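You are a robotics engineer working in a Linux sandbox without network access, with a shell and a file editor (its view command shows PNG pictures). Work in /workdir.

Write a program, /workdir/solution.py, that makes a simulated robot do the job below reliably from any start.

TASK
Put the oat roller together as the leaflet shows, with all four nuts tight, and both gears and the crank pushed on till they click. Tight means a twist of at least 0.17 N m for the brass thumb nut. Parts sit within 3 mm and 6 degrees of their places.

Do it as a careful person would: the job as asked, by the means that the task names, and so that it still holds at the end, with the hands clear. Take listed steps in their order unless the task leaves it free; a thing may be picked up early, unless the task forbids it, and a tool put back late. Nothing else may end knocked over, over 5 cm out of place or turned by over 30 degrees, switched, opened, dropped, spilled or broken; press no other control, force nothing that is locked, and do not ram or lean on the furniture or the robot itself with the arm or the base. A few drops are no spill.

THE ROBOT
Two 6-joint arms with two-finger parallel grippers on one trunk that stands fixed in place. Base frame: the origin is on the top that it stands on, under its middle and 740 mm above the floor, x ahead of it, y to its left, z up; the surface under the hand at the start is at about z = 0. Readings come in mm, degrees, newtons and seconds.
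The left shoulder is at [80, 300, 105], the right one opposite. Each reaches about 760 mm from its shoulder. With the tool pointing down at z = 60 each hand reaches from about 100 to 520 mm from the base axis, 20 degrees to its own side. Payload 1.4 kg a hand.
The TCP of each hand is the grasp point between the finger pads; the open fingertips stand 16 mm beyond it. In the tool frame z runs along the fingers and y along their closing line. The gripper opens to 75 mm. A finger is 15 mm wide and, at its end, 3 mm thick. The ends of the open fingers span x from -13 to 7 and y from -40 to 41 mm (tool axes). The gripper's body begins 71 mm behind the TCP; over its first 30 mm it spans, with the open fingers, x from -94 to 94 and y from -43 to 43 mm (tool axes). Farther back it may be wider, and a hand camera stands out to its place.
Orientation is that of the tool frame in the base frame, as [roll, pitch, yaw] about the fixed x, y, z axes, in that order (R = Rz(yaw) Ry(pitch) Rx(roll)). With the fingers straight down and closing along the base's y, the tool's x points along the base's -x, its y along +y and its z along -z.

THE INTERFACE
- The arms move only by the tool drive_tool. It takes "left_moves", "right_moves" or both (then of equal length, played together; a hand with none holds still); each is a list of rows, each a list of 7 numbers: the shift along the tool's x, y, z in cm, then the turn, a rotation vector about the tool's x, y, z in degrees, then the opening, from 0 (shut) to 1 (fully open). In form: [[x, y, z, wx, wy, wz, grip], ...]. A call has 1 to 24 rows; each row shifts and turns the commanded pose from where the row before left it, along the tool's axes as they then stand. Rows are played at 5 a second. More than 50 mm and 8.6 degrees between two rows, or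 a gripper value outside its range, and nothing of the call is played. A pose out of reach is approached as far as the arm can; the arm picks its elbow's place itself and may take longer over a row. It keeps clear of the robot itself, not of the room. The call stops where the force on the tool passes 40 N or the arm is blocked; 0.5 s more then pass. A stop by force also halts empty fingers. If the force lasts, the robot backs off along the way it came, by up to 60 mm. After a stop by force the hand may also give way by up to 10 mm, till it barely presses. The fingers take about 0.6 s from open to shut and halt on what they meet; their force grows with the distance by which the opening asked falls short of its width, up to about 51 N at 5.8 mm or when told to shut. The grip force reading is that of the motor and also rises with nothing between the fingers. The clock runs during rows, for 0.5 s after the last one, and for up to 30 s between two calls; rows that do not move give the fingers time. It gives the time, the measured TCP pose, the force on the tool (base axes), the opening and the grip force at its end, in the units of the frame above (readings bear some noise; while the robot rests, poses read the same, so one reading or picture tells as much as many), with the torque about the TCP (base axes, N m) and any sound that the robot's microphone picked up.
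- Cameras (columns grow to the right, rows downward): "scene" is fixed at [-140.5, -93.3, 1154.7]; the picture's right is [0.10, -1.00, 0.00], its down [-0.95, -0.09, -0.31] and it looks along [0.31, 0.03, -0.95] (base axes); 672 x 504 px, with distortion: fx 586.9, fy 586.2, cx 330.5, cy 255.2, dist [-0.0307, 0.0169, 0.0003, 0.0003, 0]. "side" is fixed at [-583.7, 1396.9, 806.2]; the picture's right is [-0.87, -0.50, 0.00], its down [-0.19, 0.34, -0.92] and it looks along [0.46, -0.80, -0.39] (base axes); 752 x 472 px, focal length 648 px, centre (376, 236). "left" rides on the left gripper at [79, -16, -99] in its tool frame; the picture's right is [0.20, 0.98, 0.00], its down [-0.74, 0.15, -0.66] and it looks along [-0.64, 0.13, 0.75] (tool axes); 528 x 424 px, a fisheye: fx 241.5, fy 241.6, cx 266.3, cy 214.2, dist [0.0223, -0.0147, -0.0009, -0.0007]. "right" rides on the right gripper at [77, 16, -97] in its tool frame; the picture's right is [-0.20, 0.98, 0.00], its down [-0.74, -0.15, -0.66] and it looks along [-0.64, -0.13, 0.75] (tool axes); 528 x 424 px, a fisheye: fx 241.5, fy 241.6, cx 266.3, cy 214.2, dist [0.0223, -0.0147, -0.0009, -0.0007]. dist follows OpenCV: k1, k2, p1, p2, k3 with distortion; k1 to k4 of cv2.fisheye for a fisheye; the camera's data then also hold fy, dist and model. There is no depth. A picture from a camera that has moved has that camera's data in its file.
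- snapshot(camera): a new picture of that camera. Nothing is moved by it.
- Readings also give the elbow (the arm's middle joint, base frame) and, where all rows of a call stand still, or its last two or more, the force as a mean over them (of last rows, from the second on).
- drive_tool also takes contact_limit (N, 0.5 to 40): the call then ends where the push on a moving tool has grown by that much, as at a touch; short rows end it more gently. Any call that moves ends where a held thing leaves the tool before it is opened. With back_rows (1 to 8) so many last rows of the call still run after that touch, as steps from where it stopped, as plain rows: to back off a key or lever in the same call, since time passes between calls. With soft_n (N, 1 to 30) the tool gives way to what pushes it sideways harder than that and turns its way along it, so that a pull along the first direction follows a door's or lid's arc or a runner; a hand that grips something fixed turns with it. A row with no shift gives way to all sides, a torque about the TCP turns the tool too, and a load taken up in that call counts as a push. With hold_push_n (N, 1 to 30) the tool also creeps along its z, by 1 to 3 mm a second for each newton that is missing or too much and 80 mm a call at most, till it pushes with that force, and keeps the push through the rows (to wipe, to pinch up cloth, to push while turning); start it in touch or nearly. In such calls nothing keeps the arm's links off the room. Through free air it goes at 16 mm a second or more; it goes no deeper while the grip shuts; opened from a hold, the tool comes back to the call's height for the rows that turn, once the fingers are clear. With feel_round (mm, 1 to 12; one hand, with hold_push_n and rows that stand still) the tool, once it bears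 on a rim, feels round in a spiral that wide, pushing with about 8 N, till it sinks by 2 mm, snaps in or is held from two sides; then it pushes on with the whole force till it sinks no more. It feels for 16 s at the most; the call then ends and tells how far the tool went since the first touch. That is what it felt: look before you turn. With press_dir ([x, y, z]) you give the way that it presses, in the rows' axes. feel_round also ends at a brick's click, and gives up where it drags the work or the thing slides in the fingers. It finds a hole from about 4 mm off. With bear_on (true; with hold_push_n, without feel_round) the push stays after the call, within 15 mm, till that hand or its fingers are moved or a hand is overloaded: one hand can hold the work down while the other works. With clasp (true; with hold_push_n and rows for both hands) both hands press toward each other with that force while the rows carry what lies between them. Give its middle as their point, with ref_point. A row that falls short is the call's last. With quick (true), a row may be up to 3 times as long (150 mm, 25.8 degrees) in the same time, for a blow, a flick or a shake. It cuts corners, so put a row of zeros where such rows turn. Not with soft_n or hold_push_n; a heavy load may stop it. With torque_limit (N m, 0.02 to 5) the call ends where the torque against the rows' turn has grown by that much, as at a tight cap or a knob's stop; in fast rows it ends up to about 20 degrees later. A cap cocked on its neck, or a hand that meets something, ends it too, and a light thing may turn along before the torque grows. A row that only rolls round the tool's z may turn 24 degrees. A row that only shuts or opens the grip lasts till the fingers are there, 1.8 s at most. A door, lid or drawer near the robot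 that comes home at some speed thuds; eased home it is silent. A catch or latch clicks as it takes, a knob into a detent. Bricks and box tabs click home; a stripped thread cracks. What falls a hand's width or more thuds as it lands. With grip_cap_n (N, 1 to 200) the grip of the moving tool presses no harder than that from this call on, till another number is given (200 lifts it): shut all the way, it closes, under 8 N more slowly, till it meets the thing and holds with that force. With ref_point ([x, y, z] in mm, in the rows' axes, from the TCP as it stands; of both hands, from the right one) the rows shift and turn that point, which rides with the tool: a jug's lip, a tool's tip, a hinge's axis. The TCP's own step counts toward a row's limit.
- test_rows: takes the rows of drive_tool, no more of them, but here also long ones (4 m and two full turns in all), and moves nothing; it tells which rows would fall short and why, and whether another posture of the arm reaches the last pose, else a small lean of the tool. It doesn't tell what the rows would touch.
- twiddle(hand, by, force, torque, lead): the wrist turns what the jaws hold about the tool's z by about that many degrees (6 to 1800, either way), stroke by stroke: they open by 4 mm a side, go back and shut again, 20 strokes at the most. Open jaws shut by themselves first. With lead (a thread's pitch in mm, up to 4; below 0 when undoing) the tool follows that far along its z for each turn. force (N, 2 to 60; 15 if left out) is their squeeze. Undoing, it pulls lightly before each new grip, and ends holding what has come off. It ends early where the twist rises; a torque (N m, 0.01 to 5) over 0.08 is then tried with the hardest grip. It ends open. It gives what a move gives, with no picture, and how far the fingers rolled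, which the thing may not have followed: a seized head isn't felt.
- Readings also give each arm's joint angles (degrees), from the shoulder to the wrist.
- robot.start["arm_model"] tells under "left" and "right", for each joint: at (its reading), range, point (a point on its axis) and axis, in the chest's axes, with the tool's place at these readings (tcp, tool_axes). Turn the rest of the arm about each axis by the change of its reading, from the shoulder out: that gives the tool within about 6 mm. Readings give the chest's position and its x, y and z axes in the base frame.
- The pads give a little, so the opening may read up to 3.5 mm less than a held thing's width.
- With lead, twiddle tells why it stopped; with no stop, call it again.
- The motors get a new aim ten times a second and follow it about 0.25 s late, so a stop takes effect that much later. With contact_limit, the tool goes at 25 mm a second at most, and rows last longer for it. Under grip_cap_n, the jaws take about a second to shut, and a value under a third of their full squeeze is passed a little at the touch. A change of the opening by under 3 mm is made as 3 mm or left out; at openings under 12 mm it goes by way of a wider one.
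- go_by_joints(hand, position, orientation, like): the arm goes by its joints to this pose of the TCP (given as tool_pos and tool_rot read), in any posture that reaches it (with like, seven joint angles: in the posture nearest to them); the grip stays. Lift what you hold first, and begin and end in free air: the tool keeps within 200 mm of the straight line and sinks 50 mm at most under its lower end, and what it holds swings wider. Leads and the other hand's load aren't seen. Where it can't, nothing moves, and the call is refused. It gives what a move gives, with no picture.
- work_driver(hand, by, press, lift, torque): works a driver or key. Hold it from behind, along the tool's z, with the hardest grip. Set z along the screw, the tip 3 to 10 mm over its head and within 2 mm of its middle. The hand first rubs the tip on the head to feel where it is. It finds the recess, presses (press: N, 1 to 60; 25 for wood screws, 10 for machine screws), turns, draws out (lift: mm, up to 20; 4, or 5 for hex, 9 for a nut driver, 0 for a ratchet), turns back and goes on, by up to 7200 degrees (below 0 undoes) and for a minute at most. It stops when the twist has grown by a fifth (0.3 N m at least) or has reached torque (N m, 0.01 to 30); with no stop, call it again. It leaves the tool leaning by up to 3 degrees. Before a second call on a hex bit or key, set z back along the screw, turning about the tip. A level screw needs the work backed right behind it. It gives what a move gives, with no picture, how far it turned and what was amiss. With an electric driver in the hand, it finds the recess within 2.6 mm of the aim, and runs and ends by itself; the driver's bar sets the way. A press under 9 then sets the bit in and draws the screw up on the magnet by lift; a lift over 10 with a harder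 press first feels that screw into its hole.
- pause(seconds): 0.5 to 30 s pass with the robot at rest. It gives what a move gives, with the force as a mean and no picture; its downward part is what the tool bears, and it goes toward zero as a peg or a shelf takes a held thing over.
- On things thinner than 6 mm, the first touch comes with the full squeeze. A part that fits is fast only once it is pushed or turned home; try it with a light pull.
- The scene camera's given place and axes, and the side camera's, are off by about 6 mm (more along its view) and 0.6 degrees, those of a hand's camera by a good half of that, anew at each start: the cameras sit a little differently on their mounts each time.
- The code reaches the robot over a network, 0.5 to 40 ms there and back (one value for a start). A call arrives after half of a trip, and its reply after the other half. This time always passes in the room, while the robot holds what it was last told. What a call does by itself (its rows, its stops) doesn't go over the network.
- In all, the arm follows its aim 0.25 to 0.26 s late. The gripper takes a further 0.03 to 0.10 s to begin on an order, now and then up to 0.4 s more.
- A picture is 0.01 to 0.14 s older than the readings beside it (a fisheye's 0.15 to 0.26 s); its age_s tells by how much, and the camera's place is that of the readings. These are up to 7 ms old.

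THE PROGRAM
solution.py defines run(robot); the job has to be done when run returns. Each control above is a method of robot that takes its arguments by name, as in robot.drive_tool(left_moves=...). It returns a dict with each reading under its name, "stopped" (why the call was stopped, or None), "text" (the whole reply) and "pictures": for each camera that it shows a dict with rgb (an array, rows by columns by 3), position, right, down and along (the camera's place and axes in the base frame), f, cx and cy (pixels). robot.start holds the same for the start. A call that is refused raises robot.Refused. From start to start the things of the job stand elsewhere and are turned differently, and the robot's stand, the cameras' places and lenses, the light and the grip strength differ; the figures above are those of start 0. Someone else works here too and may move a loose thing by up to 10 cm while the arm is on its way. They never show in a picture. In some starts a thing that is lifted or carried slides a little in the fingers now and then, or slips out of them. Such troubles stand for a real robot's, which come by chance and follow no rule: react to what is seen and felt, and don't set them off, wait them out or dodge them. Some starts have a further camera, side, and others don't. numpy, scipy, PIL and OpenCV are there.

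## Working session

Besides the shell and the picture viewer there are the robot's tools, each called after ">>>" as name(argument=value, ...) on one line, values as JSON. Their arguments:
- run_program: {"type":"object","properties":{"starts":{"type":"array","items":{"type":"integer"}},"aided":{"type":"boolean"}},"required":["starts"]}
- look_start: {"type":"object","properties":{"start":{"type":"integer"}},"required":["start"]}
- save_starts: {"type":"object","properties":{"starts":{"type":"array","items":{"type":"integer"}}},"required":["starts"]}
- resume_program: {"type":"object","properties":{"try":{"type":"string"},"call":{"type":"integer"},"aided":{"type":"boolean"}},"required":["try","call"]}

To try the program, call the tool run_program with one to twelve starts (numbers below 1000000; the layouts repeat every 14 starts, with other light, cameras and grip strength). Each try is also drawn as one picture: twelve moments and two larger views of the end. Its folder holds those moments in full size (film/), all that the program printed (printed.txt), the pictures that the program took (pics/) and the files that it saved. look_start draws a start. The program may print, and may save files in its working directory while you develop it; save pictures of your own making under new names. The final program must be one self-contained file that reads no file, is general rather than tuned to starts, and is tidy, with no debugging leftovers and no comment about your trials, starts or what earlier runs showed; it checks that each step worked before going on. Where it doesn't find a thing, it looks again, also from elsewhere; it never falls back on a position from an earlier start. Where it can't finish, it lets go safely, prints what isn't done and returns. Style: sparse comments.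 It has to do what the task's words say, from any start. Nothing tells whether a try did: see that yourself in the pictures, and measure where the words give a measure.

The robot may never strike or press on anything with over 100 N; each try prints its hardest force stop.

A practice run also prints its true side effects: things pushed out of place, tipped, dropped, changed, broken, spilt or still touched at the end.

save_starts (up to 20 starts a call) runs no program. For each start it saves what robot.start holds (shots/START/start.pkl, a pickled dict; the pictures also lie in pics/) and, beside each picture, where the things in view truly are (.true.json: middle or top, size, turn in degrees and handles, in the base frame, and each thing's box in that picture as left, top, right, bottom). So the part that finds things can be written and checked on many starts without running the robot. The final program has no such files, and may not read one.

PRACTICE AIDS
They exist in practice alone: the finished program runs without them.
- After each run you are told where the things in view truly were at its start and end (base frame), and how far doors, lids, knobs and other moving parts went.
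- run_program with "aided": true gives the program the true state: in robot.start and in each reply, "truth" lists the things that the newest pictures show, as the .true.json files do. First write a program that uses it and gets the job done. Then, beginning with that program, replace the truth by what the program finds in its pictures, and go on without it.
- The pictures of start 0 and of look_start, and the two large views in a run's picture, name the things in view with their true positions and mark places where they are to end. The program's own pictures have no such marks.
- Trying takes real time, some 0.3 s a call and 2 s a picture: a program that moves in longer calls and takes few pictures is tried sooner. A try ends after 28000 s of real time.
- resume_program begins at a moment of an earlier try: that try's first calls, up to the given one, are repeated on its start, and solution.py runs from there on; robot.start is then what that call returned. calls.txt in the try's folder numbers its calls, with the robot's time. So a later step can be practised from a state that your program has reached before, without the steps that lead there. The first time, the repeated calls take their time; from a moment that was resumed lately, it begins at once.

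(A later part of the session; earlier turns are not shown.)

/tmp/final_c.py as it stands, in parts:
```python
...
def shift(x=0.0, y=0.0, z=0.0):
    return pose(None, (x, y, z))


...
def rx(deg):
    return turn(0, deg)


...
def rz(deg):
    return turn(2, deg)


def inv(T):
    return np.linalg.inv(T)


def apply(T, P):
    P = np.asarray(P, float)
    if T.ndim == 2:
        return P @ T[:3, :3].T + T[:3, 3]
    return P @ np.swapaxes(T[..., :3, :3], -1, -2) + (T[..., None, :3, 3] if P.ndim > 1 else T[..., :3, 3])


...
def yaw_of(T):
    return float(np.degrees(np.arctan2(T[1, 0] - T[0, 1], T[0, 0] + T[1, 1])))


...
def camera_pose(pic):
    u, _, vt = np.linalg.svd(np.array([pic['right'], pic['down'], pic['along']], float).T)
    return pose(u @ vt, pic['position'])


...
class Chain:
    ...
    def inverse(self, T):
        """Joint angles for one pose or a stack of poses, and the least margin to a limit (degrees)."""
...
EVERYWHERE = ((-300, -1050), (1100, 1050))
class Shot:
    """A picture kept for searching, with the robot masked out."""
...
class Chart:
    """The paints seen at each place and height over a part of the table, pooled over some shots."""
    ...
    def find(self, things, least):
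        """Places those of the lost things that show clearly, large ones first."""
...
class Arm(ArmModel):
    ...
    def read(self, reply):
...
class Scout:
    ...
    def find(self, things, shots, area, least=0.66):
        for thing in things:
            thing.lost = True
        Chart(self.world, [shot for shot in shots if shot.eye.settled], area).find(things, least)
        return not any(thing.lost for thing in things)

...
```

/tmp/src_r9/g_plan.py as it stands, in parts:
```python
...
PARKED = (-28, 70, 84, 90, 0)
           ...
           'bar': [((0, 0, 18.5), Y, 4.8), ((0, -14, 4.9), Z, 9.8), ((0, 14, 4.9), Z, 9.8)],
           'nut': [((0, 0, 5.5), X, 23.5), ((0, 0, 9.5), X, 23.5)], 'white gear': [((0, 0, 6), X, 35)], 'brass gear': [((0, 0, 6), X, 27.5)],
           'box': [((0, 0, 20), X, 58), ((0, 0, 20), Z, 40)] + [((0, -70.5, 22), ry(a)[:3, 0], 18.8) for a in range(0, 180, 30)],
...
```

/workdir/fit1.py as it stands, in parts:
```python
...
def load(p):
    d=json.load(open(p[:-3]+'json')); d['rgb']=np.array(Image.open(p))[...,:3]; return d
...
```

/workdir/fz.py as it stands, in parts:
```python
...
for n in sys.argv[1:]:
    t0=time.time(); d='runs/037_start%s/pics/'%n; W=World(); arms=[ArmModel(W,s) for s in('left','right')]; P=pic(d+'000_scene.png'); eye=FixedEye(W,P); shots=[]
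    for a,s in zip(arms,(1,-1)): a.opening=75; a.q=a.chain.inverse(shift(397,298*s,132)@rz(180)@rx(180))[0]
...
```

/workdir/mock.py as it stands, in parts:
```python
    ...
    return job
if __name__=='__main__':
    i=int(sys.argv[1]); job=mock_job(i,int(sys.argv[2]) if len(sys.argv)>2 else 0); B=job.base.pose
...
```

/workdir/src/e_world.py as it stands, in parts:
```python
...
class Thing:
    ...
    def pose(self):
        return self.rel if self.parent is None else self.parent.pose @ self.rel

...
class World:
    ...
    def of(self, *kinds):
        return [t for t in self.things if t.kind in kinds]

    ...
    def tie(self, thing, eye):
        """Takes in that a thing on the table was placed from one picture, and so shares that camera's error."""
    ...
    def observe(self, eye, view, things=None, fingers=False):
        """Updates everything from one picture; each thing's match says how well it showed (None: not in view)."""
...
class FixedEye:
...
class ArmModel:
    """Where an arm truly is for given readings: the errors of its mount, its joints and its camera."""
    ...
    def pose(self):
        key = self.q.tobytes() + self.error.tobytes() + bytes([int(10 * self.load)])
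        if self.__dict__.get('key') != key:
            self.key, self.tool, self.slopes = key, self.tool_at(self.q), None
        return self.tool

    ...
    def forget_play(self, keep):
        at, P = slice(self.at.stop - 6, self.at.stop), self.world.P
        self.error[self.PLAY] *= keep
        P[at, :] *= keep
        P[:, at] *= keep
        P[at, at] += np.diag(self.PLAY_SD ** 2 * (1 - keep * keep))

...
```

View /tmp/m1.png

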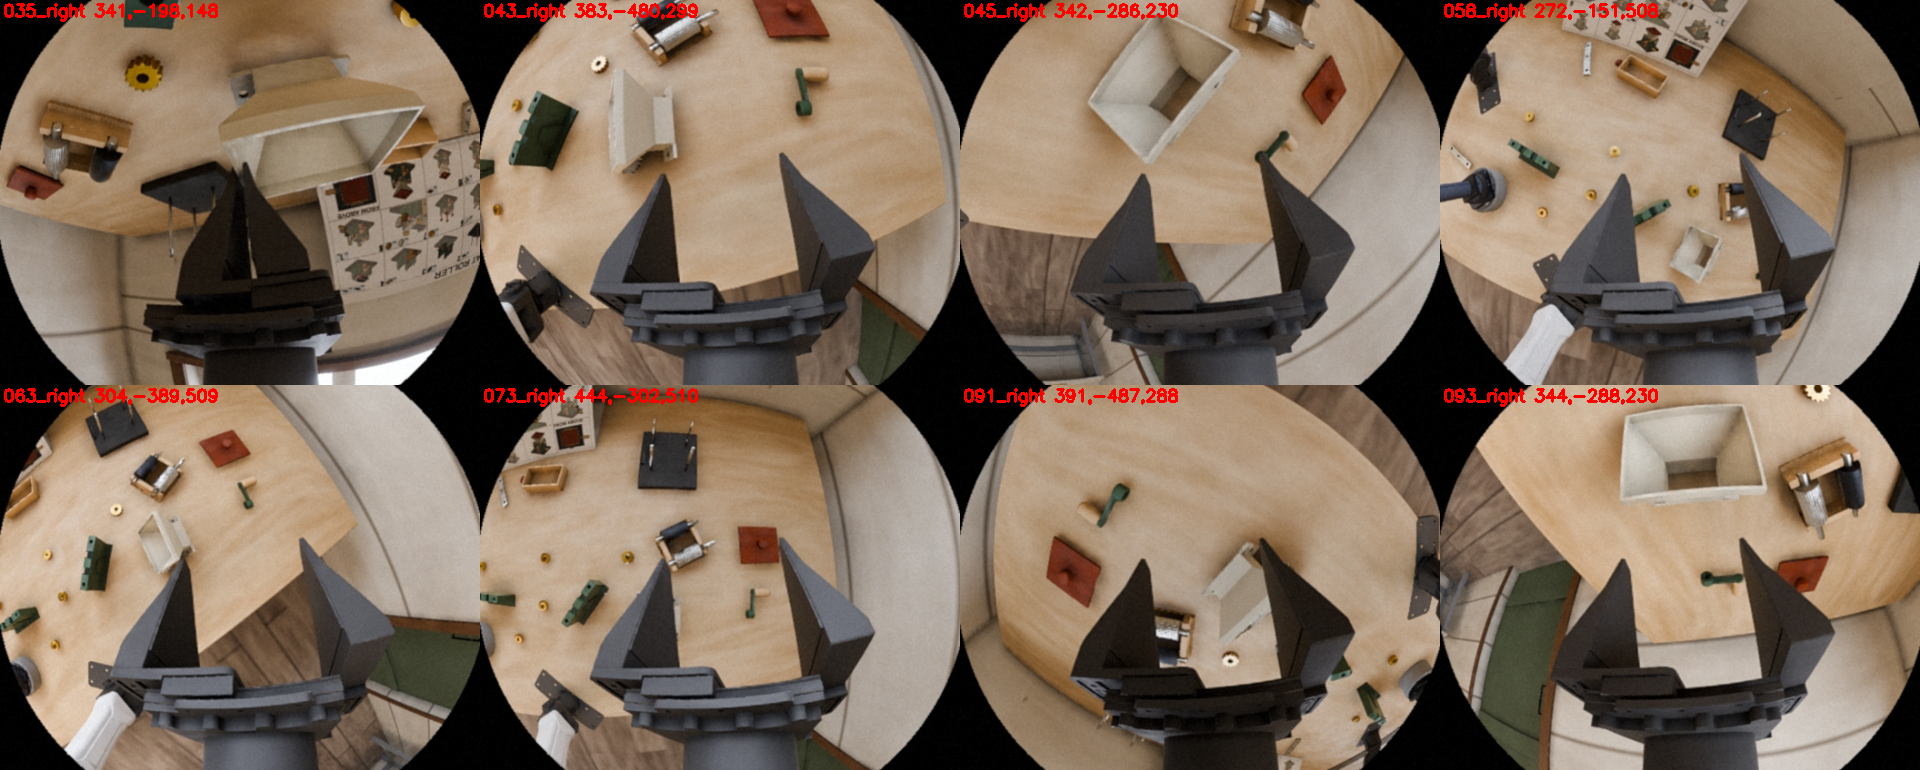

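View /tmp/m2.png

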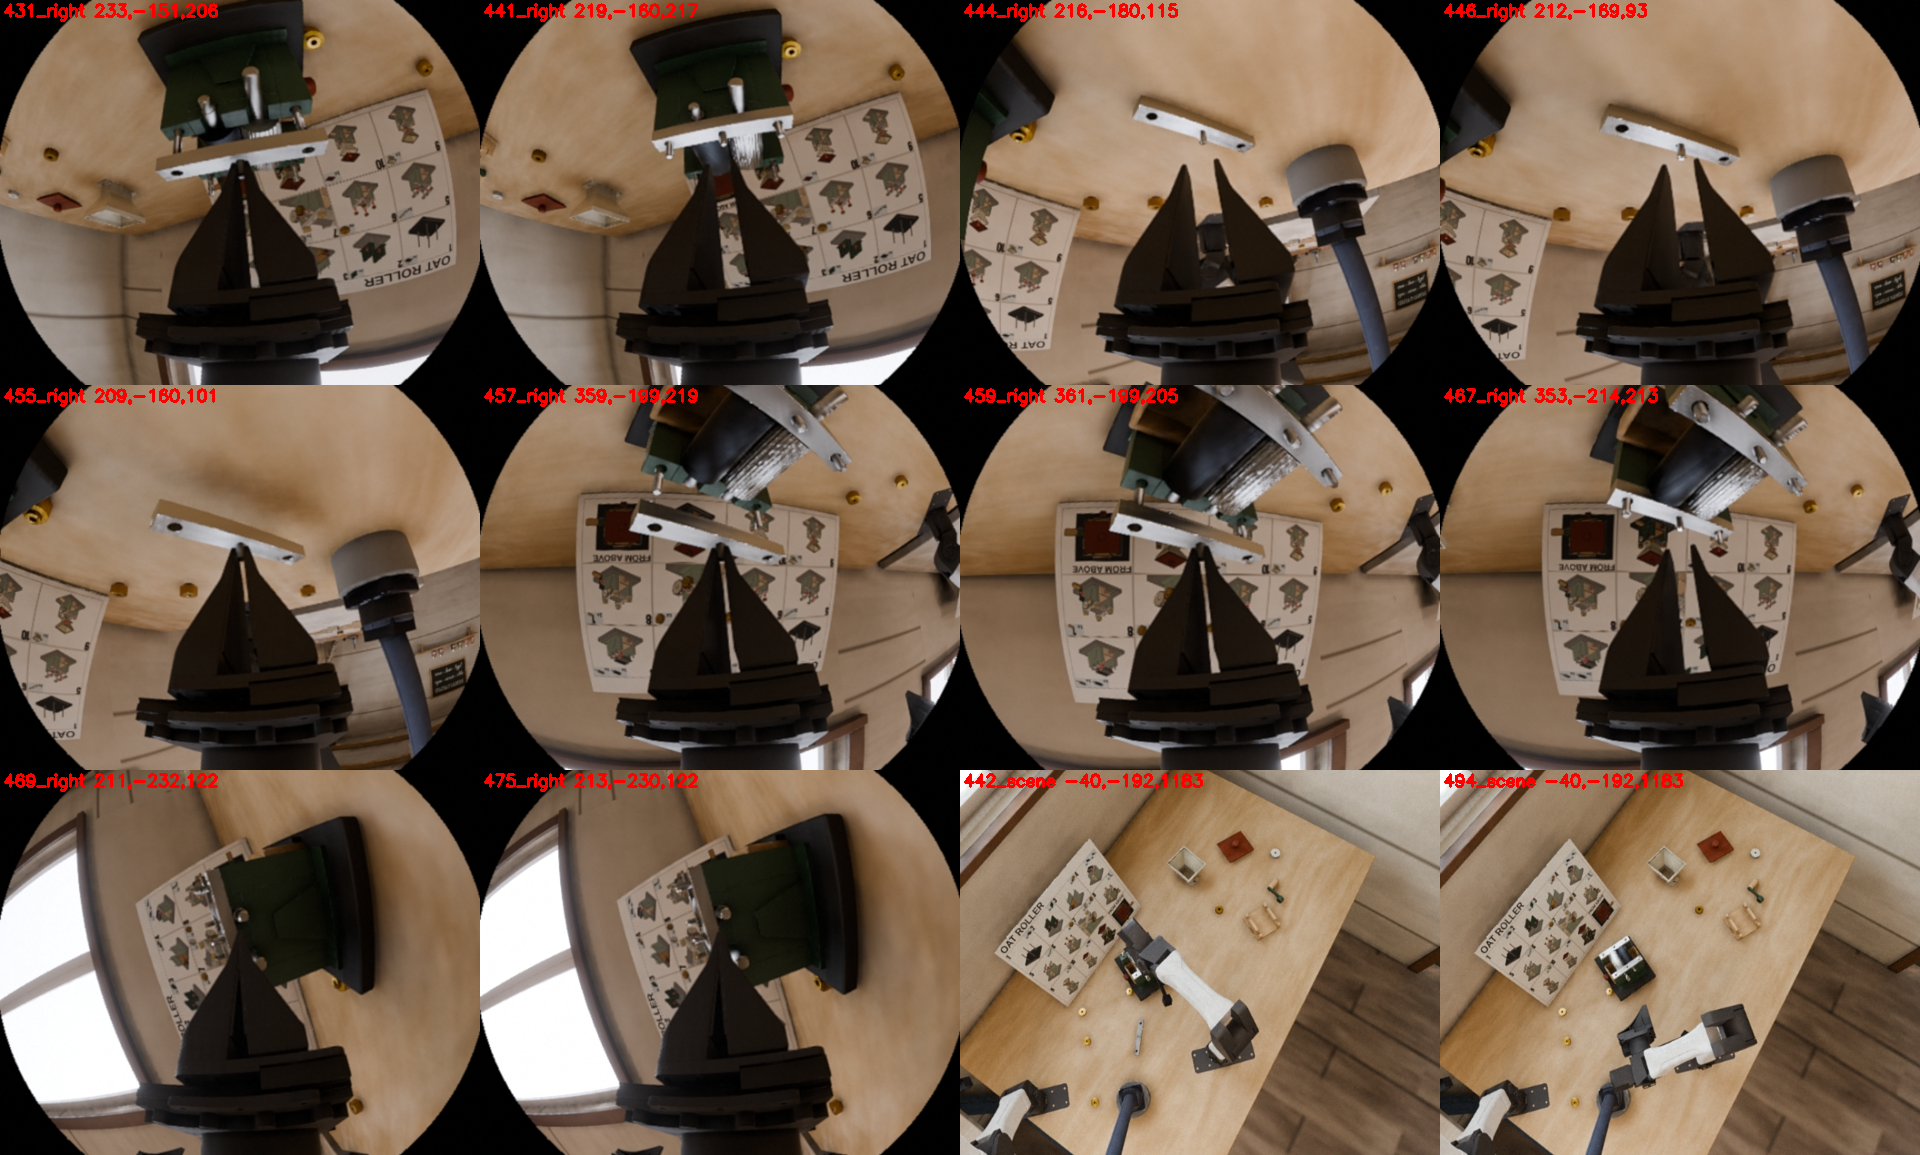

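```bash
cd /workdir; export OMP_NUM_THREADS=1 OPENBLAS_NUM_THREADS=1; sh mk.sh >/dev/null 2>&1; cat dev.py | head -30
cat > fh.py <<'E'
exec(open('dev.py').read())
import glob
ArmModel.grip=75
def pic(f):
    p=json.load(open(f[:-4]+'.json')); p['rgb']=cv2.imread(f)[...,::-1].copy(); return p
def build():
    d='runs/039_start175/pics/'; W=World(); arms=[ArmModel(W,s) for s in('left','right')]; P=pic(d+'000_scene.png'); eye=FixedEye(W,P); shots=[]
    for a,s in zip(arms,(1,-1)): a.opening=75; a.q=a.chain.inverse(shift(397,298*s,132)@rz(180)@rx(180))[0]
    shots.append(Shot(W,eye,P))
    for a in arms: a.q=np.r_[-45.,PARKED]
    shots.append(Shot(W,eye,pic(d+'004_scene.png'))); eye.settled=True; Chart(W,shots,EVERYWHERE).find(W.things,0.88)
    for t in W.known: W.tie(t,eye)
    def hand(n):
        a=arms['right' in n]; p=pic(d+n+'.png'); arms['right' not in n].q=np.r_[-45.,PARKED]
        a.q=a.chain.inverse(camera_pose(p)@inv(a.mount))[0]; a.forget_play(0); s=Shot(W,a,p)
        for _ in range(1 if a.settled else 2):
            tr=W.observe(a,s.view,None,True); a.looks+=sum(t.quality>0.5 for t in tr)>2
        return s
    shots+=[hand(n) for n in '007_left 009_left 012_left 016_right 019_right 021_right'.split()]
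    for t in W.things: t.lost=True
    Chart(W,shots,EVERYWHERE).find(W.things,0.66); [hand(n) for n in('026_right','029_right')]
    H=W.of('hopper')[0]; H.lost=H.dropped=True
    later=[hand(n) for n in '043_right 045_right 058_right 063_right'.split()]
    return W,H,later,arms
if __name__=='__main__':
    W,H,later,arms=build(); print([t.kind for t in W.things if t.lost],W.of('white gear')[0].middle)
    Chart.tried=lambda s,k,c,e,m,T:print('   ',k,np.round(apply(T,H.shape.middle)),np.round(-T[2,:3],2),round(yaw_of(T)),round(c,2),round(e,2),round(m,2))
    for S in (later[:2],later):
        t0=time.time(); H.lost=True; ch=Chart(W,S,(np.array((160,-600)),np.array((640,-120)))); ch.find([H],0.66); print('lost',H.lost,np.round(H.middle),np.round(-H.pose[2,:3],2),time.time()-t0)
E
timeout 200 python3 fh.py; sed -n 205,300p src/g_plan.py
```

```text
import glob,pickle,time,json,sys
for f in sorted(glob.glob('/workdir/src/*.py')): exec(compile(open(f).read(),f,'exec'))
from tr import *
np.set_printoptions(suppress=True,linewidth=200,precision=2,legacy='1.25')
exec(open('/workdir/truthpose.py').read())
def T_of(o,s): return pose(Rotation.from_euler('xyz',o[s+'_tool_rot'],degrees=True).as_matrix(),o[s+'_tool_pos'])
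def tile(ims,n):
    ims=list(ims)
    while len(ims)%n: ims.append(ims[0]*0)
    return np.vstack([np.hstack(ims[i:i+n]) for i in range(0,len(ims),n)])
def gam(im,g=0.7): return (255*(im/255.)**g).astype(np.uint8)
['hopper'] [ 355.62 -359.21    6.  ]
    hopper [ 416. -107.   38.] [ 0.  0. -1.] 119 0.0 0.02 0
    hopper [ 383. -342.   38.] [-0. -0. -1.] 19 0.42 0.09 0
    hopper [ 385. -349.   38.] [-0. -0. -1.] 57 0.32 0.08 0
    hopper [ 385. -345.   38.] [-0. -0. -1.] 55 0.33 0.05 0
    hopper [ 363. -397.   38.] [-0. -0. -1.] 15 0.39 0.03 0
    hopper [ 362. -396.   38.] [-0. -0. -1.] 14 0.4 0.04 0
    hopper [ 394. -423.   38.] [-0. -0. -1.] 43 0.4 -0.0 0
    hopper [ 367. -400.   38.] [-0. -0. -1.] 29 0.41 0.05 0
    hopper [ 393. -395.   51.] [ 0.99  0.   -0.11] -32 0.48 0.05 0
    hopper [ 419. -334.   51.] [ 0.99  0.   -0.11] 131 0.27 0.05 0
    hopper [ 423. -337.   51.] [ 0.99  0.   -0.11] 137 0.34 0.04 0
    hopper [ 391. -339.   51.] [ 0.99 -0.   -0.11] -43 0.3 0.08 0
    hopper [ 337. -283.   51.] [ 0.99  0.   -0.11] 114 0.28 0.11 0
    hopper [ 203. -519.   51.] [ 0.99 -0.   -0.11] -42 0.18 0.38 0.34
    hopper [ 486. -368.   51.] [ 0.99 -0.   -0.11] 35 0.14 0.07 0
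    hopper [ 497. -373.   51.] [ 0.99  0.   -0.11] 83 0.13 0.04 0
    hopper [ 456. -370.   51.] [ 0.99  0.   -0.11] 66 0.18 0.04 0
    hopper [ 397. -362.   33.] [-0.    0.93 -0.36] 35 0.4 0.25 0.36
    hopper [ 390. -349.   33.] [ 0.    0.93 -0.36] -141 0.4 0.13 0.22
    hopper [ 325. -298.   33.] [-0.    0.93 -0.36] -3 0.16 0.07 0
    hopper [ 422. -342.   33.] [-0.    0.93 -0.36] 37 0.28 0.09 0
    hopper [ 416. -331.   33.] [ 0.    0.93 -0.36] -151 0.26 0.09 0
    hopper [ 437. -322.   33.] [ 0.    0.93 -0.36] -98 0.26 0.05 0
    hopper [ 404. -337.   33.] [-0.    0.93 -0.36] -139 0.29 0.12 0.17
    hopper [ 219. -426.   33.] [ 0.    0.93 -0.36] -48 0.17 0.05 0
    hopper [ 399. -413.   33.] [ 0.    0.93 -0.36] 95 0.27 0.03 0
    hopper [ 387. -372.   38.] [-0. -0.  1.] 0 0.35 0.12 0.23
    hopper [ 372. -374.   38.] [-0. -0.  1.] -162 0.34 0.06 0
lost True [ 421. -103.   38.] [ 0.  0. -1.] 1.3987398147583008
    hopper [ 424. -102.   38.] [ 0.  0. -1.] 123 0.0 0.01 0
    hopper [ 378. -336.   38.] [-0. -0. -1.] 20 0.44 0.08 0
    hopper [ 369. -328.   38.] [-0. -0. -1.] 38 0.34 0.09 0
    hopper [ 378. -343.   38.] [-0. -0. -1.] 54 0.34 0.07 0
    hopper [ 385. -349.   38.] [-0. -0. -1.] 56 0.36 0.1 0
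    hopper [ 370. -400.   38.] [-0. -0. -1.] -1 0.38 0.03 0
    hopper [ 383. -432.   38.] [-0. -0. -1.] 42 0.38 0.02 0
    hopper [ 384. -406.   38.] [-0. -0. -1.] 88 0.4 0.04 0
    hopper [ 380. -397.   38.] [-0. -0. -1.] 112 0.34 0.05 0
    hopper [ 381. -390.   51.] [ 0.99  0.   -0.11] -35 0.44 0.05 0
    hopper [ 392. -347.   51.] [ 0.99  0.   -0.11] 128 0.32 0.05 0
    hopper [ 345. -280.   51.] [ 0.99  0.   -0.11] 112 0.3 0.09 0
    hopper [ 342. -276.   51.] [ 0.99  0.   -0.11] 113 0.24 0.06 0
    hopper [ 590. -184.   51.] [ 0.99 -0.   -0.11] 39 0.13 0.08 0
    hopper [ 203. -487.   51.] [ 0.99  0.   -0.11] -139 0.18 0.06 0
    hopper [ 227. -492.   51.] [ 0.99 -0.   -0.11] 39 0.2 0.06 0
    hopper [ 234. -449.   51.] [ 0.99  0.   -0.11] -34 0.2 0.14 0.26
    hopper [ 396. -362.   33.] [-0.    0.93 -0.36] 38 0.39 0.21 0.39
    hopper [ 388. -348.   33.] [ 0.    0.93 -0.36] -139 0.41 0.11 0
    hopper [ 326. -298.   33.] [-0.    0.93 -0.36] -3 0.17 0.06 0
    hopper [ 329. -279.   33.] [ 0.    0.93 -0.36] 22 0.19 0.07 0
    hopper [ 363. -390.   33.] [-0.    0.93 -0.36] 93 0.4 0.03 0
    hopper [ 350. -418.   33.] [-0.    0.93 -0.36] 72 0.32 0.05 0
    hopper [ 349. -396.   33.] [-0.    0.93 -0.36] 34 0.26 0.07 0
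    hopper [ 435. -317.   33.] [-0.    0.93 -0.36] -108 0.27 0.03 0
    hopper [ 439. -322.   33.] [ 0.    0.93 -0.36] -100 0.23 0.03 0
    hopper [ 316. -221.   33.] [ 0.    0.93 -0.36] 2 0.18 0.13 0.23
    hopper [ 317. -182.   33.] [-0.    0.93 -0.36] -173 0.16 0.15 0.2
    hopper [ 320. -201.   33.] [-0.    0.93 -0.36] 164 0.19 0.12 0.13
    hopper [ 387. -371.   38.] [-0. -0.  1.] 90 0.28 0.13 0.24
    hopper [ 396. -365.   38.] [-0. -0.  1.] 0 0.36 0.13 0.25
    hopper [ 385. -373.   38.] [-0. -0.  1.] 90 0.35 0.13 0.23
lost True [ 421. -103.   38.] [ 0.  0. -1.] 2.093033790588379


def grips(centre, closing, width, leans, depth, cost=0.0, flips=(0, 180)):
    """Grips from above (along the thing's -z), the contact `depth` beyond the TCP."""
    anchor = pose(np.array([np.cross(closing, (0, 0, -1)), closing, (0, 0, -1)]).T, centre)
    return [Grip(anchor @ rz(flip) @ ry(lean) @ shift(z=-depth), centre, width, cost + (lean / 55) ** 2)
            for flip in flips for lean in leans]


X, Y, Z = np.eye(3)
PINCHES = {'frame': [((x, 0, z), Y, 21) for x in (-2, 2) for z in (80, 81.5, 83)],
           'bar': [((0, 0, 18.5), Y, 4.8), ((0, -14, 4.9), Z, 9.8), ((0, 14, 4.9), Z, 9.8)],
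           'nut': [((0, 0, 5.5), X, 23.5), ((0, 0, 9.5), X, 23.5)], 'white gear': [((0, 0, 6), X, 35)], 'brass gear': [((0, 0, 6), X, 27.5)],
           'box': [((0, 0, 20), X, 58), ((0, 0, 20), Z, 40)] + [((0, -70.5, 22), ry(a)[:3, 0], 18.8) for a in range(0, 180, 30)],
           'crank': [((42, 0, -55), Y, 22), ((42, 0, -55), Z, 22)],
           'hopper': [((0, 0, 14), Y, 41.2), ((52.5, 0, 71), X, 3), ((52.5, 30, 71), X, 3), ((0, 44.5, 71), Y, 3), ((36, 44.5, 71), Y, 3)]}


def all_round(centre, closing, width):
    """Grips from every side, for a thing that has toppled."""
    ahead = unit(np.cross(closing, (0.3, 0.5, 0.8)))
    anchor = pose(np.array([np.cross(closing, ahead), closing, ahead]).T, centre)
    return [Grip(anchor @ rz(flip) @ ry(lean) @ shift(z=-11.5), centre, width, 0.5 + max(centre[2] - 80, 0) / 2) for flip in (0, 180) for lean in range(0, 360, 8)]


@lru_cache(None)
def grips_of(kind, toppled=False):
    leans = (-55, -47, -40, -30, -15, 0, 15, 30, 45)
    out = [grip for pinch in PINCHES[kind] for grip in all_round(*pinch)] if toppled else []
    if kind == 'frame':
        for y, z in ((-38, 68), (-26, 66), (0, 71), (26, 66), (38, 68)):
            out += grips((0, y, z), X, 15.8, leans, 7.5, abs(y) / 30)
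    elif kind == 'box':
        out += grips((0, -70.5, 22), X, 18.8, leans, 7) + grips((0, -74.5, 23), X, 18.8, leans, 9, 0.5)
        for a in (-1, 1):
            out += grips((a * 26.8, 0, 35.5), X, 4.4, leans, 11.5, 0.6)
            for x, flip in ((-1.8, 0), (1.8, 180)):
                out += grips((x, a * 56.2, 36.5), Y, 4.4, (-20,), 12, 1.0, (flip,))
    elif kind in ROLLERS:
        for x, (depth, cost) in product((-8, 0, 8), ((8, 0), (12.5, 0.6))):
            out += grips((x, 0, 0), Y, 31, leans, depth, cost + abs(x) / 30)
        out += grips((0, 0, 12), X, 60, (-15, 0, 15), 12, 0.8) + grips((0, 0, 13.5), X, 60, (-45, -38, -28, 28), 13.5, 1.0)
    elif kind == 'bar':
        for az in range(0, 180, 15):
            out += grips((0, 0, 16.5), rz(az)[:3, 0], 4.8, (-15, 0, 15), 11.8, 0, (0,))
            out += grips((0, 0, 18), rz(az)[:3, 0], 4.8, (-45, -38, -28, 28), 13, 0.2, (0,))
    elif kind == 'nut':
        out += grips((0, 0, 9.5), X, 23.5, leans[3:-1], 10, 0, (0,)) + grips((0, 0, 11), X, 23.5, leans, 13, 0.3, (0,))
    elif kind in ROUND:
        width = 35 if kind == 'white gear' else 27.5
        out += grips((0, 0, 7.5), X, width, leans[3:-1], 12, 0, (0,)) + grips((0, 0, 9), X, width, leans, 13.5, 0.3, (0,))
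    elif kind == 'crank':
        lying = [grips((14, -z, 0), X, 6, leans, 10, z / 50) for z in (24, 32)] + [grips((40, -55, 0), Y, 22, leans, 9, 1)]
        for g, side in product(sum(lying, []), (90, -90)):
            turned = rx(90) if side > 0 else rx(90) @ ry(180) @ shift(-2 * g.centre[0])
            out.append(Grip(turned @ g.tool, apply(turned, g.centre), g.width, g.cost))
    elif kind == 'hopper':
        for k in (-20, 0, 20):
            out += grips((k, 44.5, 71.5), Y, 3, leans, 11.5, abs(k) / 30) + grips((52.5, k, 71.5), X, 3, leans, 11.5, 0.2 + abs(k) / 30)
    elif kind == 'lid':
        for az in range(0, 180, 15):
            out += grips((0, 0, 24), rz(az)[:3, 0], 25, leans, 8, 0, (0,))
    elif kind == 'base':
        for at, az in product(STUDS, range(0, 360, 30)):
            out += grips((*at, 100), rz(az)[:3, 0], 5.8, (-60, -45, -30, -15, 0), 2, 0, (0,))
    own = shape_of(kind).skin[0]

    def clear(grip, opening, margin):
        return hand_shape(round(opening)).clears(apply(inv(grip.tool), own), margin)

    return [g for g in out if clear(g, g.width + 1.6, 0.1) and (clear(g, g.opening(6), 1) or clear(g, g.opening(3), 1))]


def grips_for(thing):
    """The grips that can be taken on a thing as it lies."""
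    grips = [g for g in grips_of(thing.kind) if (thing.pose @ symmetries(thing.kind) @ g.tool)[:, 2, 2].min() < -0.25]
    return [g for g in grips if over_table(thing.kind, thing.pose, g)] or grips_of(thing.kind)


def over_table(kind, T, grip):
    """Whether a grip on a thing at T keeps the hand off the table."""
    hand = hand_shape(round(grip.opening(3)), 1.0).hull
    return (apply(T @ symmetries(kind) @ grip.tool, hand)[..., 2] - 4 * (hand[:, 2] < -20)).min(1).max() > 1


@lru_cache(None)
def symmetries(kind):
    if kind in ROLLERS:
        return rx(np.arange(0, 360, 10.0))
    return rz(np.arange(0, 360, 15.0 if kind in ROUND else 180.0 if kind in ('bar', 'hopper', 'lid') else 360.0))
```

```bash
cd /workdir; sed -n 1,204p src/g_plan.py; cat mock.py
```

```text
# ---------------------------------------------------------------- keeping clear

def beads(a, b, radius, count):
    return np.c_[np.linspace(a, b, count), np.full(count, radius)]


LINK_BALLS = ((1, beads((0, 0, 130), (0, 0, 225), 38, 3)), (2, beads((0, 0, 0), (-50, 0, 10), 52, 2)),
              (2, beads((-60, 0, 50), (-60, 0, 245), 38, 6)), (3, beads((0, 0, 0), (0, 0, 74), 42, 3)),
              (3, beads((-55, 0, 74), (-55, 0, 74), 42, 1)))
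FIXED_BALLS = np.vstack([beads((0, 0, 5), (0, 0, 25), 48, 2), beads((0, 0, 65), (0, 0, 65), 38, 1),
                         beads((0, 0, 75), (-165, 0, 600), 28, 22), beads((-70, 0, 560), (-110, 0, 780), 80, 4)]
                        + [beads((60, y, 10), (75, y, 110), 52, 4) for y in (-300, 300)])
PARKED = (-28, 70, 84, 90, 0)
FOOT_PLATES = np.array([(x, s * y, 4) for s in (-1, 1) for x in range(22, 103, 8) for y in range(200, 401, 8)], float)


def arm_balls(arm, q, hand=True):
    """Centres (..., n, 3) and radii (n) of the spheres round an arm and what it holds."""
    F = arm.links(q, False)
    sets = [(F[k], balls) for k, balls in LINK_BALLS]
    if hand:
        tool = F[5] @ shift(*TCP_FROM_WRIST)
        sets.append((tool, hand_shape(5 * int(np.ceil(arm.grip / 5)), arm.chain.sign).balls))
        sets += [(tool @ t.rel, t.shape.balls) for t in arm.world.things if t.parent is arm]
    return np.concatenate([apply(T, b[:, :3]) for T, b in sets], -2), np.concatenate([b[:, 3] for _, b in sets])


def hand_room(shape, T, P):
    """The least room (mm) between the hand at T and the table or some points; its body counts as nearer than its fingers."""
    P, heights = apply(inv(T), P), apply(T, shape.hull)[:, 2] - 4 * (shape.hull[:, 2] < -20)
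    return (shape.depth(P[shape.near(P, 14)]) - 4 * (np.arange(len(shape.solids)) >= 6)).min(initial=min(heights.min(), 12))


class Room:
    """Everything that one arm must keep clear of. `extra` holds (shape, pose) pairs that are not there yet."""

    def __init__(self, arm, skip=(), extra=(), alone=False, slack=0.0):
        self.arm, self.slack, world = arm, slack, arm.world
        solids = [(t.shape, t.pose) for t in world.things if t not in skip and not t.lost and t.parent is not arm]
        P = np.vstack([FOOT_PLATES] + [apply(T, shape.skin[0]) for shape, T in solids + list(extra)])
        P = P[P[:, 2] > 2]
        self.points = P[np.argsort(P[:, 1])]
        self.columns, self.tree = self.points.T.copy(), cKDTree(self.points, balanced_tree=False)
        others = [] if alone else [np.column_stack(arm_balls(h, h.q)) for h in world.hands if h is not arm]
        self.balls = np.vstack([FIXED_BALLS] + [b + [0, 0, 0, 24] for b in others])
        self.wall = next((inv(t.pose)[0] for t in world.of('leaflet') if not t.lost), np.zeros(4))

    def wall_gaps(self, P):
        """How far points are from the wall behind the leaflet, and from what stands out of it higher up."""
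        return np.interp(P[..., 2], (200, 340), (218, 150)) - P @ self.wall[:3] - self.wall[3]

    def ball_gaps(self, q):
        return self.gaps_round(*arm_balls(self.arm, q))

    def gaps_round(self, C, r):
        d = np.minimum(C[..., 2], self.wall_gaps(C))
        for group, reach in ((r > 25, 75), (r <= 25, 45)):
            d[..., group] = np.minimum(d[..., group], self.tree.query(C[..., group, :], distance_upper_bound=reach)[0])
        flat = C.reshape(-1, 3)
        near = self.balls[cKDTree(flat, balanced_tree=False).query(self.balls[:, :3], distance_upper_bound=160)[0] < self.balls[:, 3] + r.max() + 20]
        if len(near):
            d = np.minimum(d, (cdist(flat, near[:, :3]) - near[:, 3]).min(1).reshape(d.shape))
        for k in range(4):
            d[..., 13:] = np.minimum(d[..., 13:], np.linalg.norm(C[..., 13:, :] - C[..., k, None, :], axis=-1) - r[k] - 8)
        return np.minimum(d - r, 20)

    def hand_gap(self, T, opening):
        shape = hand_shape(round(opening), self.arm.chain.sign)
        corners = apply(T, shape.hull)
        low, high = corners.min(0) - 14, corners.max(0) + 14
        x, _, z = strip = self.columns[:, slice(*np.searchsorted(self.columns[1], (low[1], high[1])))]
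        return min(hand_room(shape, T, strip.T[(x > low[0]) & (x < high[0]) & (z > low[2])]), self.wall_gaps(corners).min())

    def crowding(self, poses, opening):
        """A cost for passing through these tool poses; infinite if something is in the way."""
        room, least = 12.0, 1 - self.slack
        for T in poses:
            room = min(room, self.hand_gap(T, opening))
            if room < least:
                return np.inf
        C, r = arm_balls(self.arm, self.arm.joints_for(poses, False)[0], False)
        room, covers = min(room, self.gaps_round(C, r).min()), hand_shape(round(opening), self.arm.chain.sign).balls
        from_own_foot, foot = 35.0, self.arm.chain.foot
        for T, links in zip(poses, C):
            balls = np.vstack([self.balls, np.c_[links[:4], r[:4]]])
            gaps = (cdist(balls[:, :3], apply(T, covers[:, :3])) - balls[:, 3:] - covers[:, 3]).min(1)
            room = min(room, gaps.min())
            from_own_foot = gaps[:len(FIXED_BALLS)][FIXED_BALLS[:, 1] * foot[1] > 0].min(initial=from_own_foot)
        if room < least:
            return np.inf
        C, r = np.vstack([C[-1], apply(poses[-1], covers[:, :3])]), np.r_[r, covers[:, 3]]
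        from_other_foot = (np.linalg.norm(C[:, :2] - foot[:2] * (1, -1), axis=1) - r).min()
        return 4 / (max(room, 1) + 1) - 0.3 + max(1 - room, 0) + max(100 - from_other_foot, 0) / 20 + (35 - from_own_foot) / 12

    def best(self, paths, costs, opening, patience=60):
        """Of some paths (n, k, 4, 4) of the tool, the cheapest one that can be followed: (cost, index)."""
        costs = costs + strain(self.arm, paths, self.slack).max(1)
        found = (np.inf, None)
        for i in np.argsort(costs)[:patience]:
            if costs[i] >= found[0] - 0.1:
                break
            cost = costs[i] + self.crowding(paths[i], opening)
            if cost < found[0]:
                found = (cost, i)
        return found

    def raised(self, q, lift, pull):
        """The posture q with the wrist lifted and drawn toward a middle distance."""
        foot = self.arm.chain.foot
        w = self.arm.chain.frames(q)[3][:3, 3] - foot
        r = w[0] * np.cos(np.radians(q[0])) + w[1] * np.sin(np.radians(self.arm.chain.sign * q[0])) - 20
        w = np.array([max(r + pull * (210 - r), 40), w[2] + lift])
        d, fore = np.clip(np.linalg.norm(w), 150, 505), np.hypot(*FORE)
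        elbow = np.arccos((d * d - UPPER ** 2 - fore ** 2) / (2 * UPPER * fore))
        shoulder = np.degrees(np.arctan2(*w) - np.arctan2(fore * np.sin(elbow), UPPER + fore * np.cos(elbow)))
        elbow = np.degrees(elbow) + STRAIGHT
        return np.clip([q[0], shoulder, elbow, q[1:4].sum() - shoulder - elbow, q[4], q[5]], Q_LOW + 4, Q_HIGH - 4)

    def route(self, a, b):
        """Joint waypoints from a to b that keep clear, or None."""
        ends = self.ball_gaps(np.array([a, b]))
        places = arm_balls(self.arm, np.array([a, b]))[0]

        def shortfall(Q, margin):
            C, r = arm_balls(self.arm, Q)
            need = [gaps - 2 + 0.2 * np.maximum(np.linalg.norm(C - c, axis=-1) - 45, 0) for gaps, c in zip(ends, places)]
            return np.max(np.minimum(np.minimum(*need), margin) - self.gaps_round(C, r))

        def clear(p, q, margin):
            key = frozenset((p.tobytes(), q.tobytes())), margin
            if key not in tried:
                Q = np.linspace(p, q, int(span(p, q) / 14) + 2)
                tried[key] = all(shortfall(part, margin) <= 0 for part in (Q[2::5], Q) if len(part))
            return tried[key]

        def span(p, q):
            return np.abs(p - q) @ [6.5, 6, 5, 3.5, 2.5, 1.8]

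        def length(way):
            return sum(map(span, way, way[1:]))

        def exits(q, margin):
            T = self.arm.chain.forward(q)
            asides = [T @ shift(z=-50)] + [moved(T, rz(a)[:3, :3] @ (45, 0, 15)) for a in range(0, 360, 45)]
            steps = [[q, p] for p, room in zip(*self.arm.chain.inverse(np.array(asides))) if room > 2]
            found = []
            for way in [[q]] + steps:
                if len(found) < 10 and clear(q, way[-1], margin):
                    lifted = [self.raised(way[-1], lift, pull) for lift in (40, 90, 150, 230) for pull in (0, 0.35, 1)]
                    found += [way] + [way + [p] for p in lifted if clear(way[-1], p, margin)]
            folded = (way + [np.r_[way[-1][0], PARKED]] for way in found)
            return found + list(islice((way for way in folded if clear(*way[-2:], margin)), 1))

        def explore(trees, margin, count):
            for k in range(count):
                own, other = trees[k % 2], trees[1 - k % 2]
                way, size = own[-1 - int(rng.random() ** 2 * len(own))], rng.random() ** 2
                q = way[-1] + size * (rng.random(6) * (other[0][0] - way[-1]) + rng.normal(size=6) * [20, 8, 8, 30, 30, 30])
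                q = self.raised(q, size * rng.uniform(0, 150), size * rng.random())
                if clear(way[-1], q, margin):
                    own.append(way + [q])
                    for mate in sorted(other, key=lambda w: span(w[-1], q))[:2]:
                        if clear(q, mate[-1], margin):
                            return (way + [q] + mate[::-1])[::1 - 2 * (k % 2)]
            return None

        def shortened(way, margin):
            if len(way) < 3:
                return way
            reach = next(k for k in range(len(way) - 1, 0, -1) if k == 1 or clear(way[0], way[k], margin))
            return way[:1] + shortened(way[reach:], margin)

        tried, rng = {}, self.arm.world.rng
        for margin, count in ((16, 250), (6, 1500)):
            if clear(a, b, margin):
                return np.array([a, b])
            trees = exits(a, margin), exits(b, margin)
            ways = sorted((p + q[::-1] for p, q in product(*trees)), key=length)
            if all(trees):
                ways = ways[:60] + ways[60::3] + [trees[0][-1] + trees[1][-1][::-1]]
                way = next((way for way in ways if all(clear(p, q, margin) for p, q in zip(way, way[1:]))), None)
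                way = way or explore(trees, margin, count)
                if way:
                    return np.array(shortened(way, margin))
        return None


def strain(arm, poses, slack=0.0):
    """A cost for tool poses near the joints' limits or near postures that the arm refused; infinite beyond the limits."""
    Q, margin = arm.joints_for(poses, False)
    refusals = sum(np.abs(Q - q).max(-1) < 12 for q in arm.refused)
    return np.where(margin > 3 - slack, 8 / np.maximum(margin, 2.5) + 4 * np.minimum(refusals, 1), np.inf)


# ---------------------------------------------------------------- ways to hold things

class Grip:
    def __init__(self, tool, centre, width, cost):
        self.tool, self.centre, self.width, self.cost = tool, np.array(centre, float), width, cost

    def opening(self, spare):
        return max(self.width + 2 * spare, 13)
# kinematic stand-in for the robot: no pictures, perfect tracking; for debugging the planner
exec(open('dev.py').read())
import os
exec(open('plot.py').read())
LAY=pickle.load(open('layouts.pkl','rb'))
class Mock:
    class Refused(Exception): pass
    def __init__(s,st):
        s.start=st; s.T={k:T_of(st,k) for k in('left','right')}; s.g={k:75. for k in s.T}; s.job=None; s.rows=0; s.width=0
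    def reply(s):
        r={'text':'heard: snap','stopped':None,'pictures':{}}
        for k,T in s.T.items():
            r.update({k+'_tool_pos':T[:3,3].copy(),k+'_tool_rot':Rotation.from_matrix(T[:3,:3]).as_euler('xyz',degrees=True),k+'_opening':s.g[k],k+'_finger_force':0,k+'_force':[0,0,0],k+'_wrist_torque':[0,0,0.4]})
        return r
    def drive_tool(s,**kw):
        for k in s.T:
            for r in kw.get(k+'_moves',[]):
                m=3 if kw.get('quick') else 1; assert np.linalg.norm(r[:3])<=5*m and np.linalg.norm(r[3:6])<=8.6*m
                s.T[k]=nudge(s.T[k],np.r_[np.radians(r[3:6]),np.array(r[:3])*10]); s.g[k]=r[6]*75; s.rows+=1
                if r[6]==0: s.g[k]=s.width
        return s.reply()
def fake_look(self,view=None,skip=None):
    Counter.pics+=1; self.view=None
    for t in self.world.things:
        t.match=0.9
        if t.kind in('bar','box') and t.seat and t.parent is not self: t.rel=t.seat.goal
def fake_inspect(self,arm,thing):
    fake_look(arm); thing.match=0.9
    if thing.kind in CLICKING[:2] or getattr(thing,'shoved',0): thing.rel=thing.seat.goal
    elif thing.kind=='crank': thing.rel=moved(thing.rel,thing.seat.goal[:3,3]-thing.rel[:3,3])
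_shove=Hands.shove
def shove(self,thing,*a):
    thing.shoved=1; return _shove(self,thing,*a)
Job.inspect=fake_inspect; Hands.shove=shove
Arm.look=fake_look; Arm.picture=lambda s:None; Arm.note=lambda *a:None
View=lambda p:None
STIFFNESS=STIFFNESS*1e4
_grasp=Hands.grasp
def grasp(self,thing,way):
    self.robot.robot.width=way.grip.width; return _grasp(self,thing,way)
Hands.grasp=grasp
_screw=Job.screw
def screw(self,*a):
    self.robot.robot.width=23; return _screw(self,*a)
Job.screw=screw
def review(self):
    Counter.pics+=1
    for t in self.world.things: t.lost=False
Scout.review=review
QUIET=('settle','closed','in hand','bite','down','slide','push','on','tighten','  more','MISFIT','stroke','lift','hauled','after','over','pressed','drawn')
def log(*a):
    if a[0] not in QUIET: print('%d %.1f'%(Counter.n,time.time()-T0),*a,flush=True)
def show_truth(*a): pass
def checkpoint(*a): pass
def mock_job(i,seed=0):
    robot=Counter(Mock(start(i))); job=Job(robot); rng=np.random.default_rng(seed); L=list(LAY[i])
    if sum(k=='nut' for k,T in L)<4: L.append(('nut',shift(150,230)))
    for k,T in L:
        t=[t for t in job.world.of(k) if t.lost][0]; job.world.put_on_table(t,T,2,2)
    if seed:
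        for a in job.arms: a.error[a.ZERO]=rng.normal(size=6)*[1,1,1,3,3,3]; a.error[a.STAND]=rng.normal(size=6)*spread((0.8,0.8,0.01),(8,8,4))
    def survey():
        for arm in job.arms: arm.follow([np.r_[arm.q[0], PARKED[:4], arm.q[5]], np.r_[-45, PARKED]], 42)
        corners = [apply(t.pose, t.shape.hull) for t in job.world.things] + [FOOT_PLATES, [(-48, 0, 0)]]
        job.table = ConvexHull(np.vstack(corners)[:, :2]).equations
    job.survey=survey
    return job
if __name__=='__main__':
    i=int(sys.argv[1]); job=mock_job(i,int(sys.argv[2]) if len(sys.argv)>2 else 0); B=job.base.pose
    _bb=job.bring_base
    def bb():
        _bb(); cv2.imwrite('/tmp/mock/%d.png'%i,draw_layout([(t.kind,t.pose) for t in job.world.things],str(i),[B]))
    job.bring_base=bb
    try: job.assemble(); print('DONE',end=' ')
    except Trouble as e: print('FAILED',e,end=' ')
    print('pics',Counter.pics,'rows',job.robot.robot.rows,'calls',Counter.n,'cpu',round(time.time()-T0))
```

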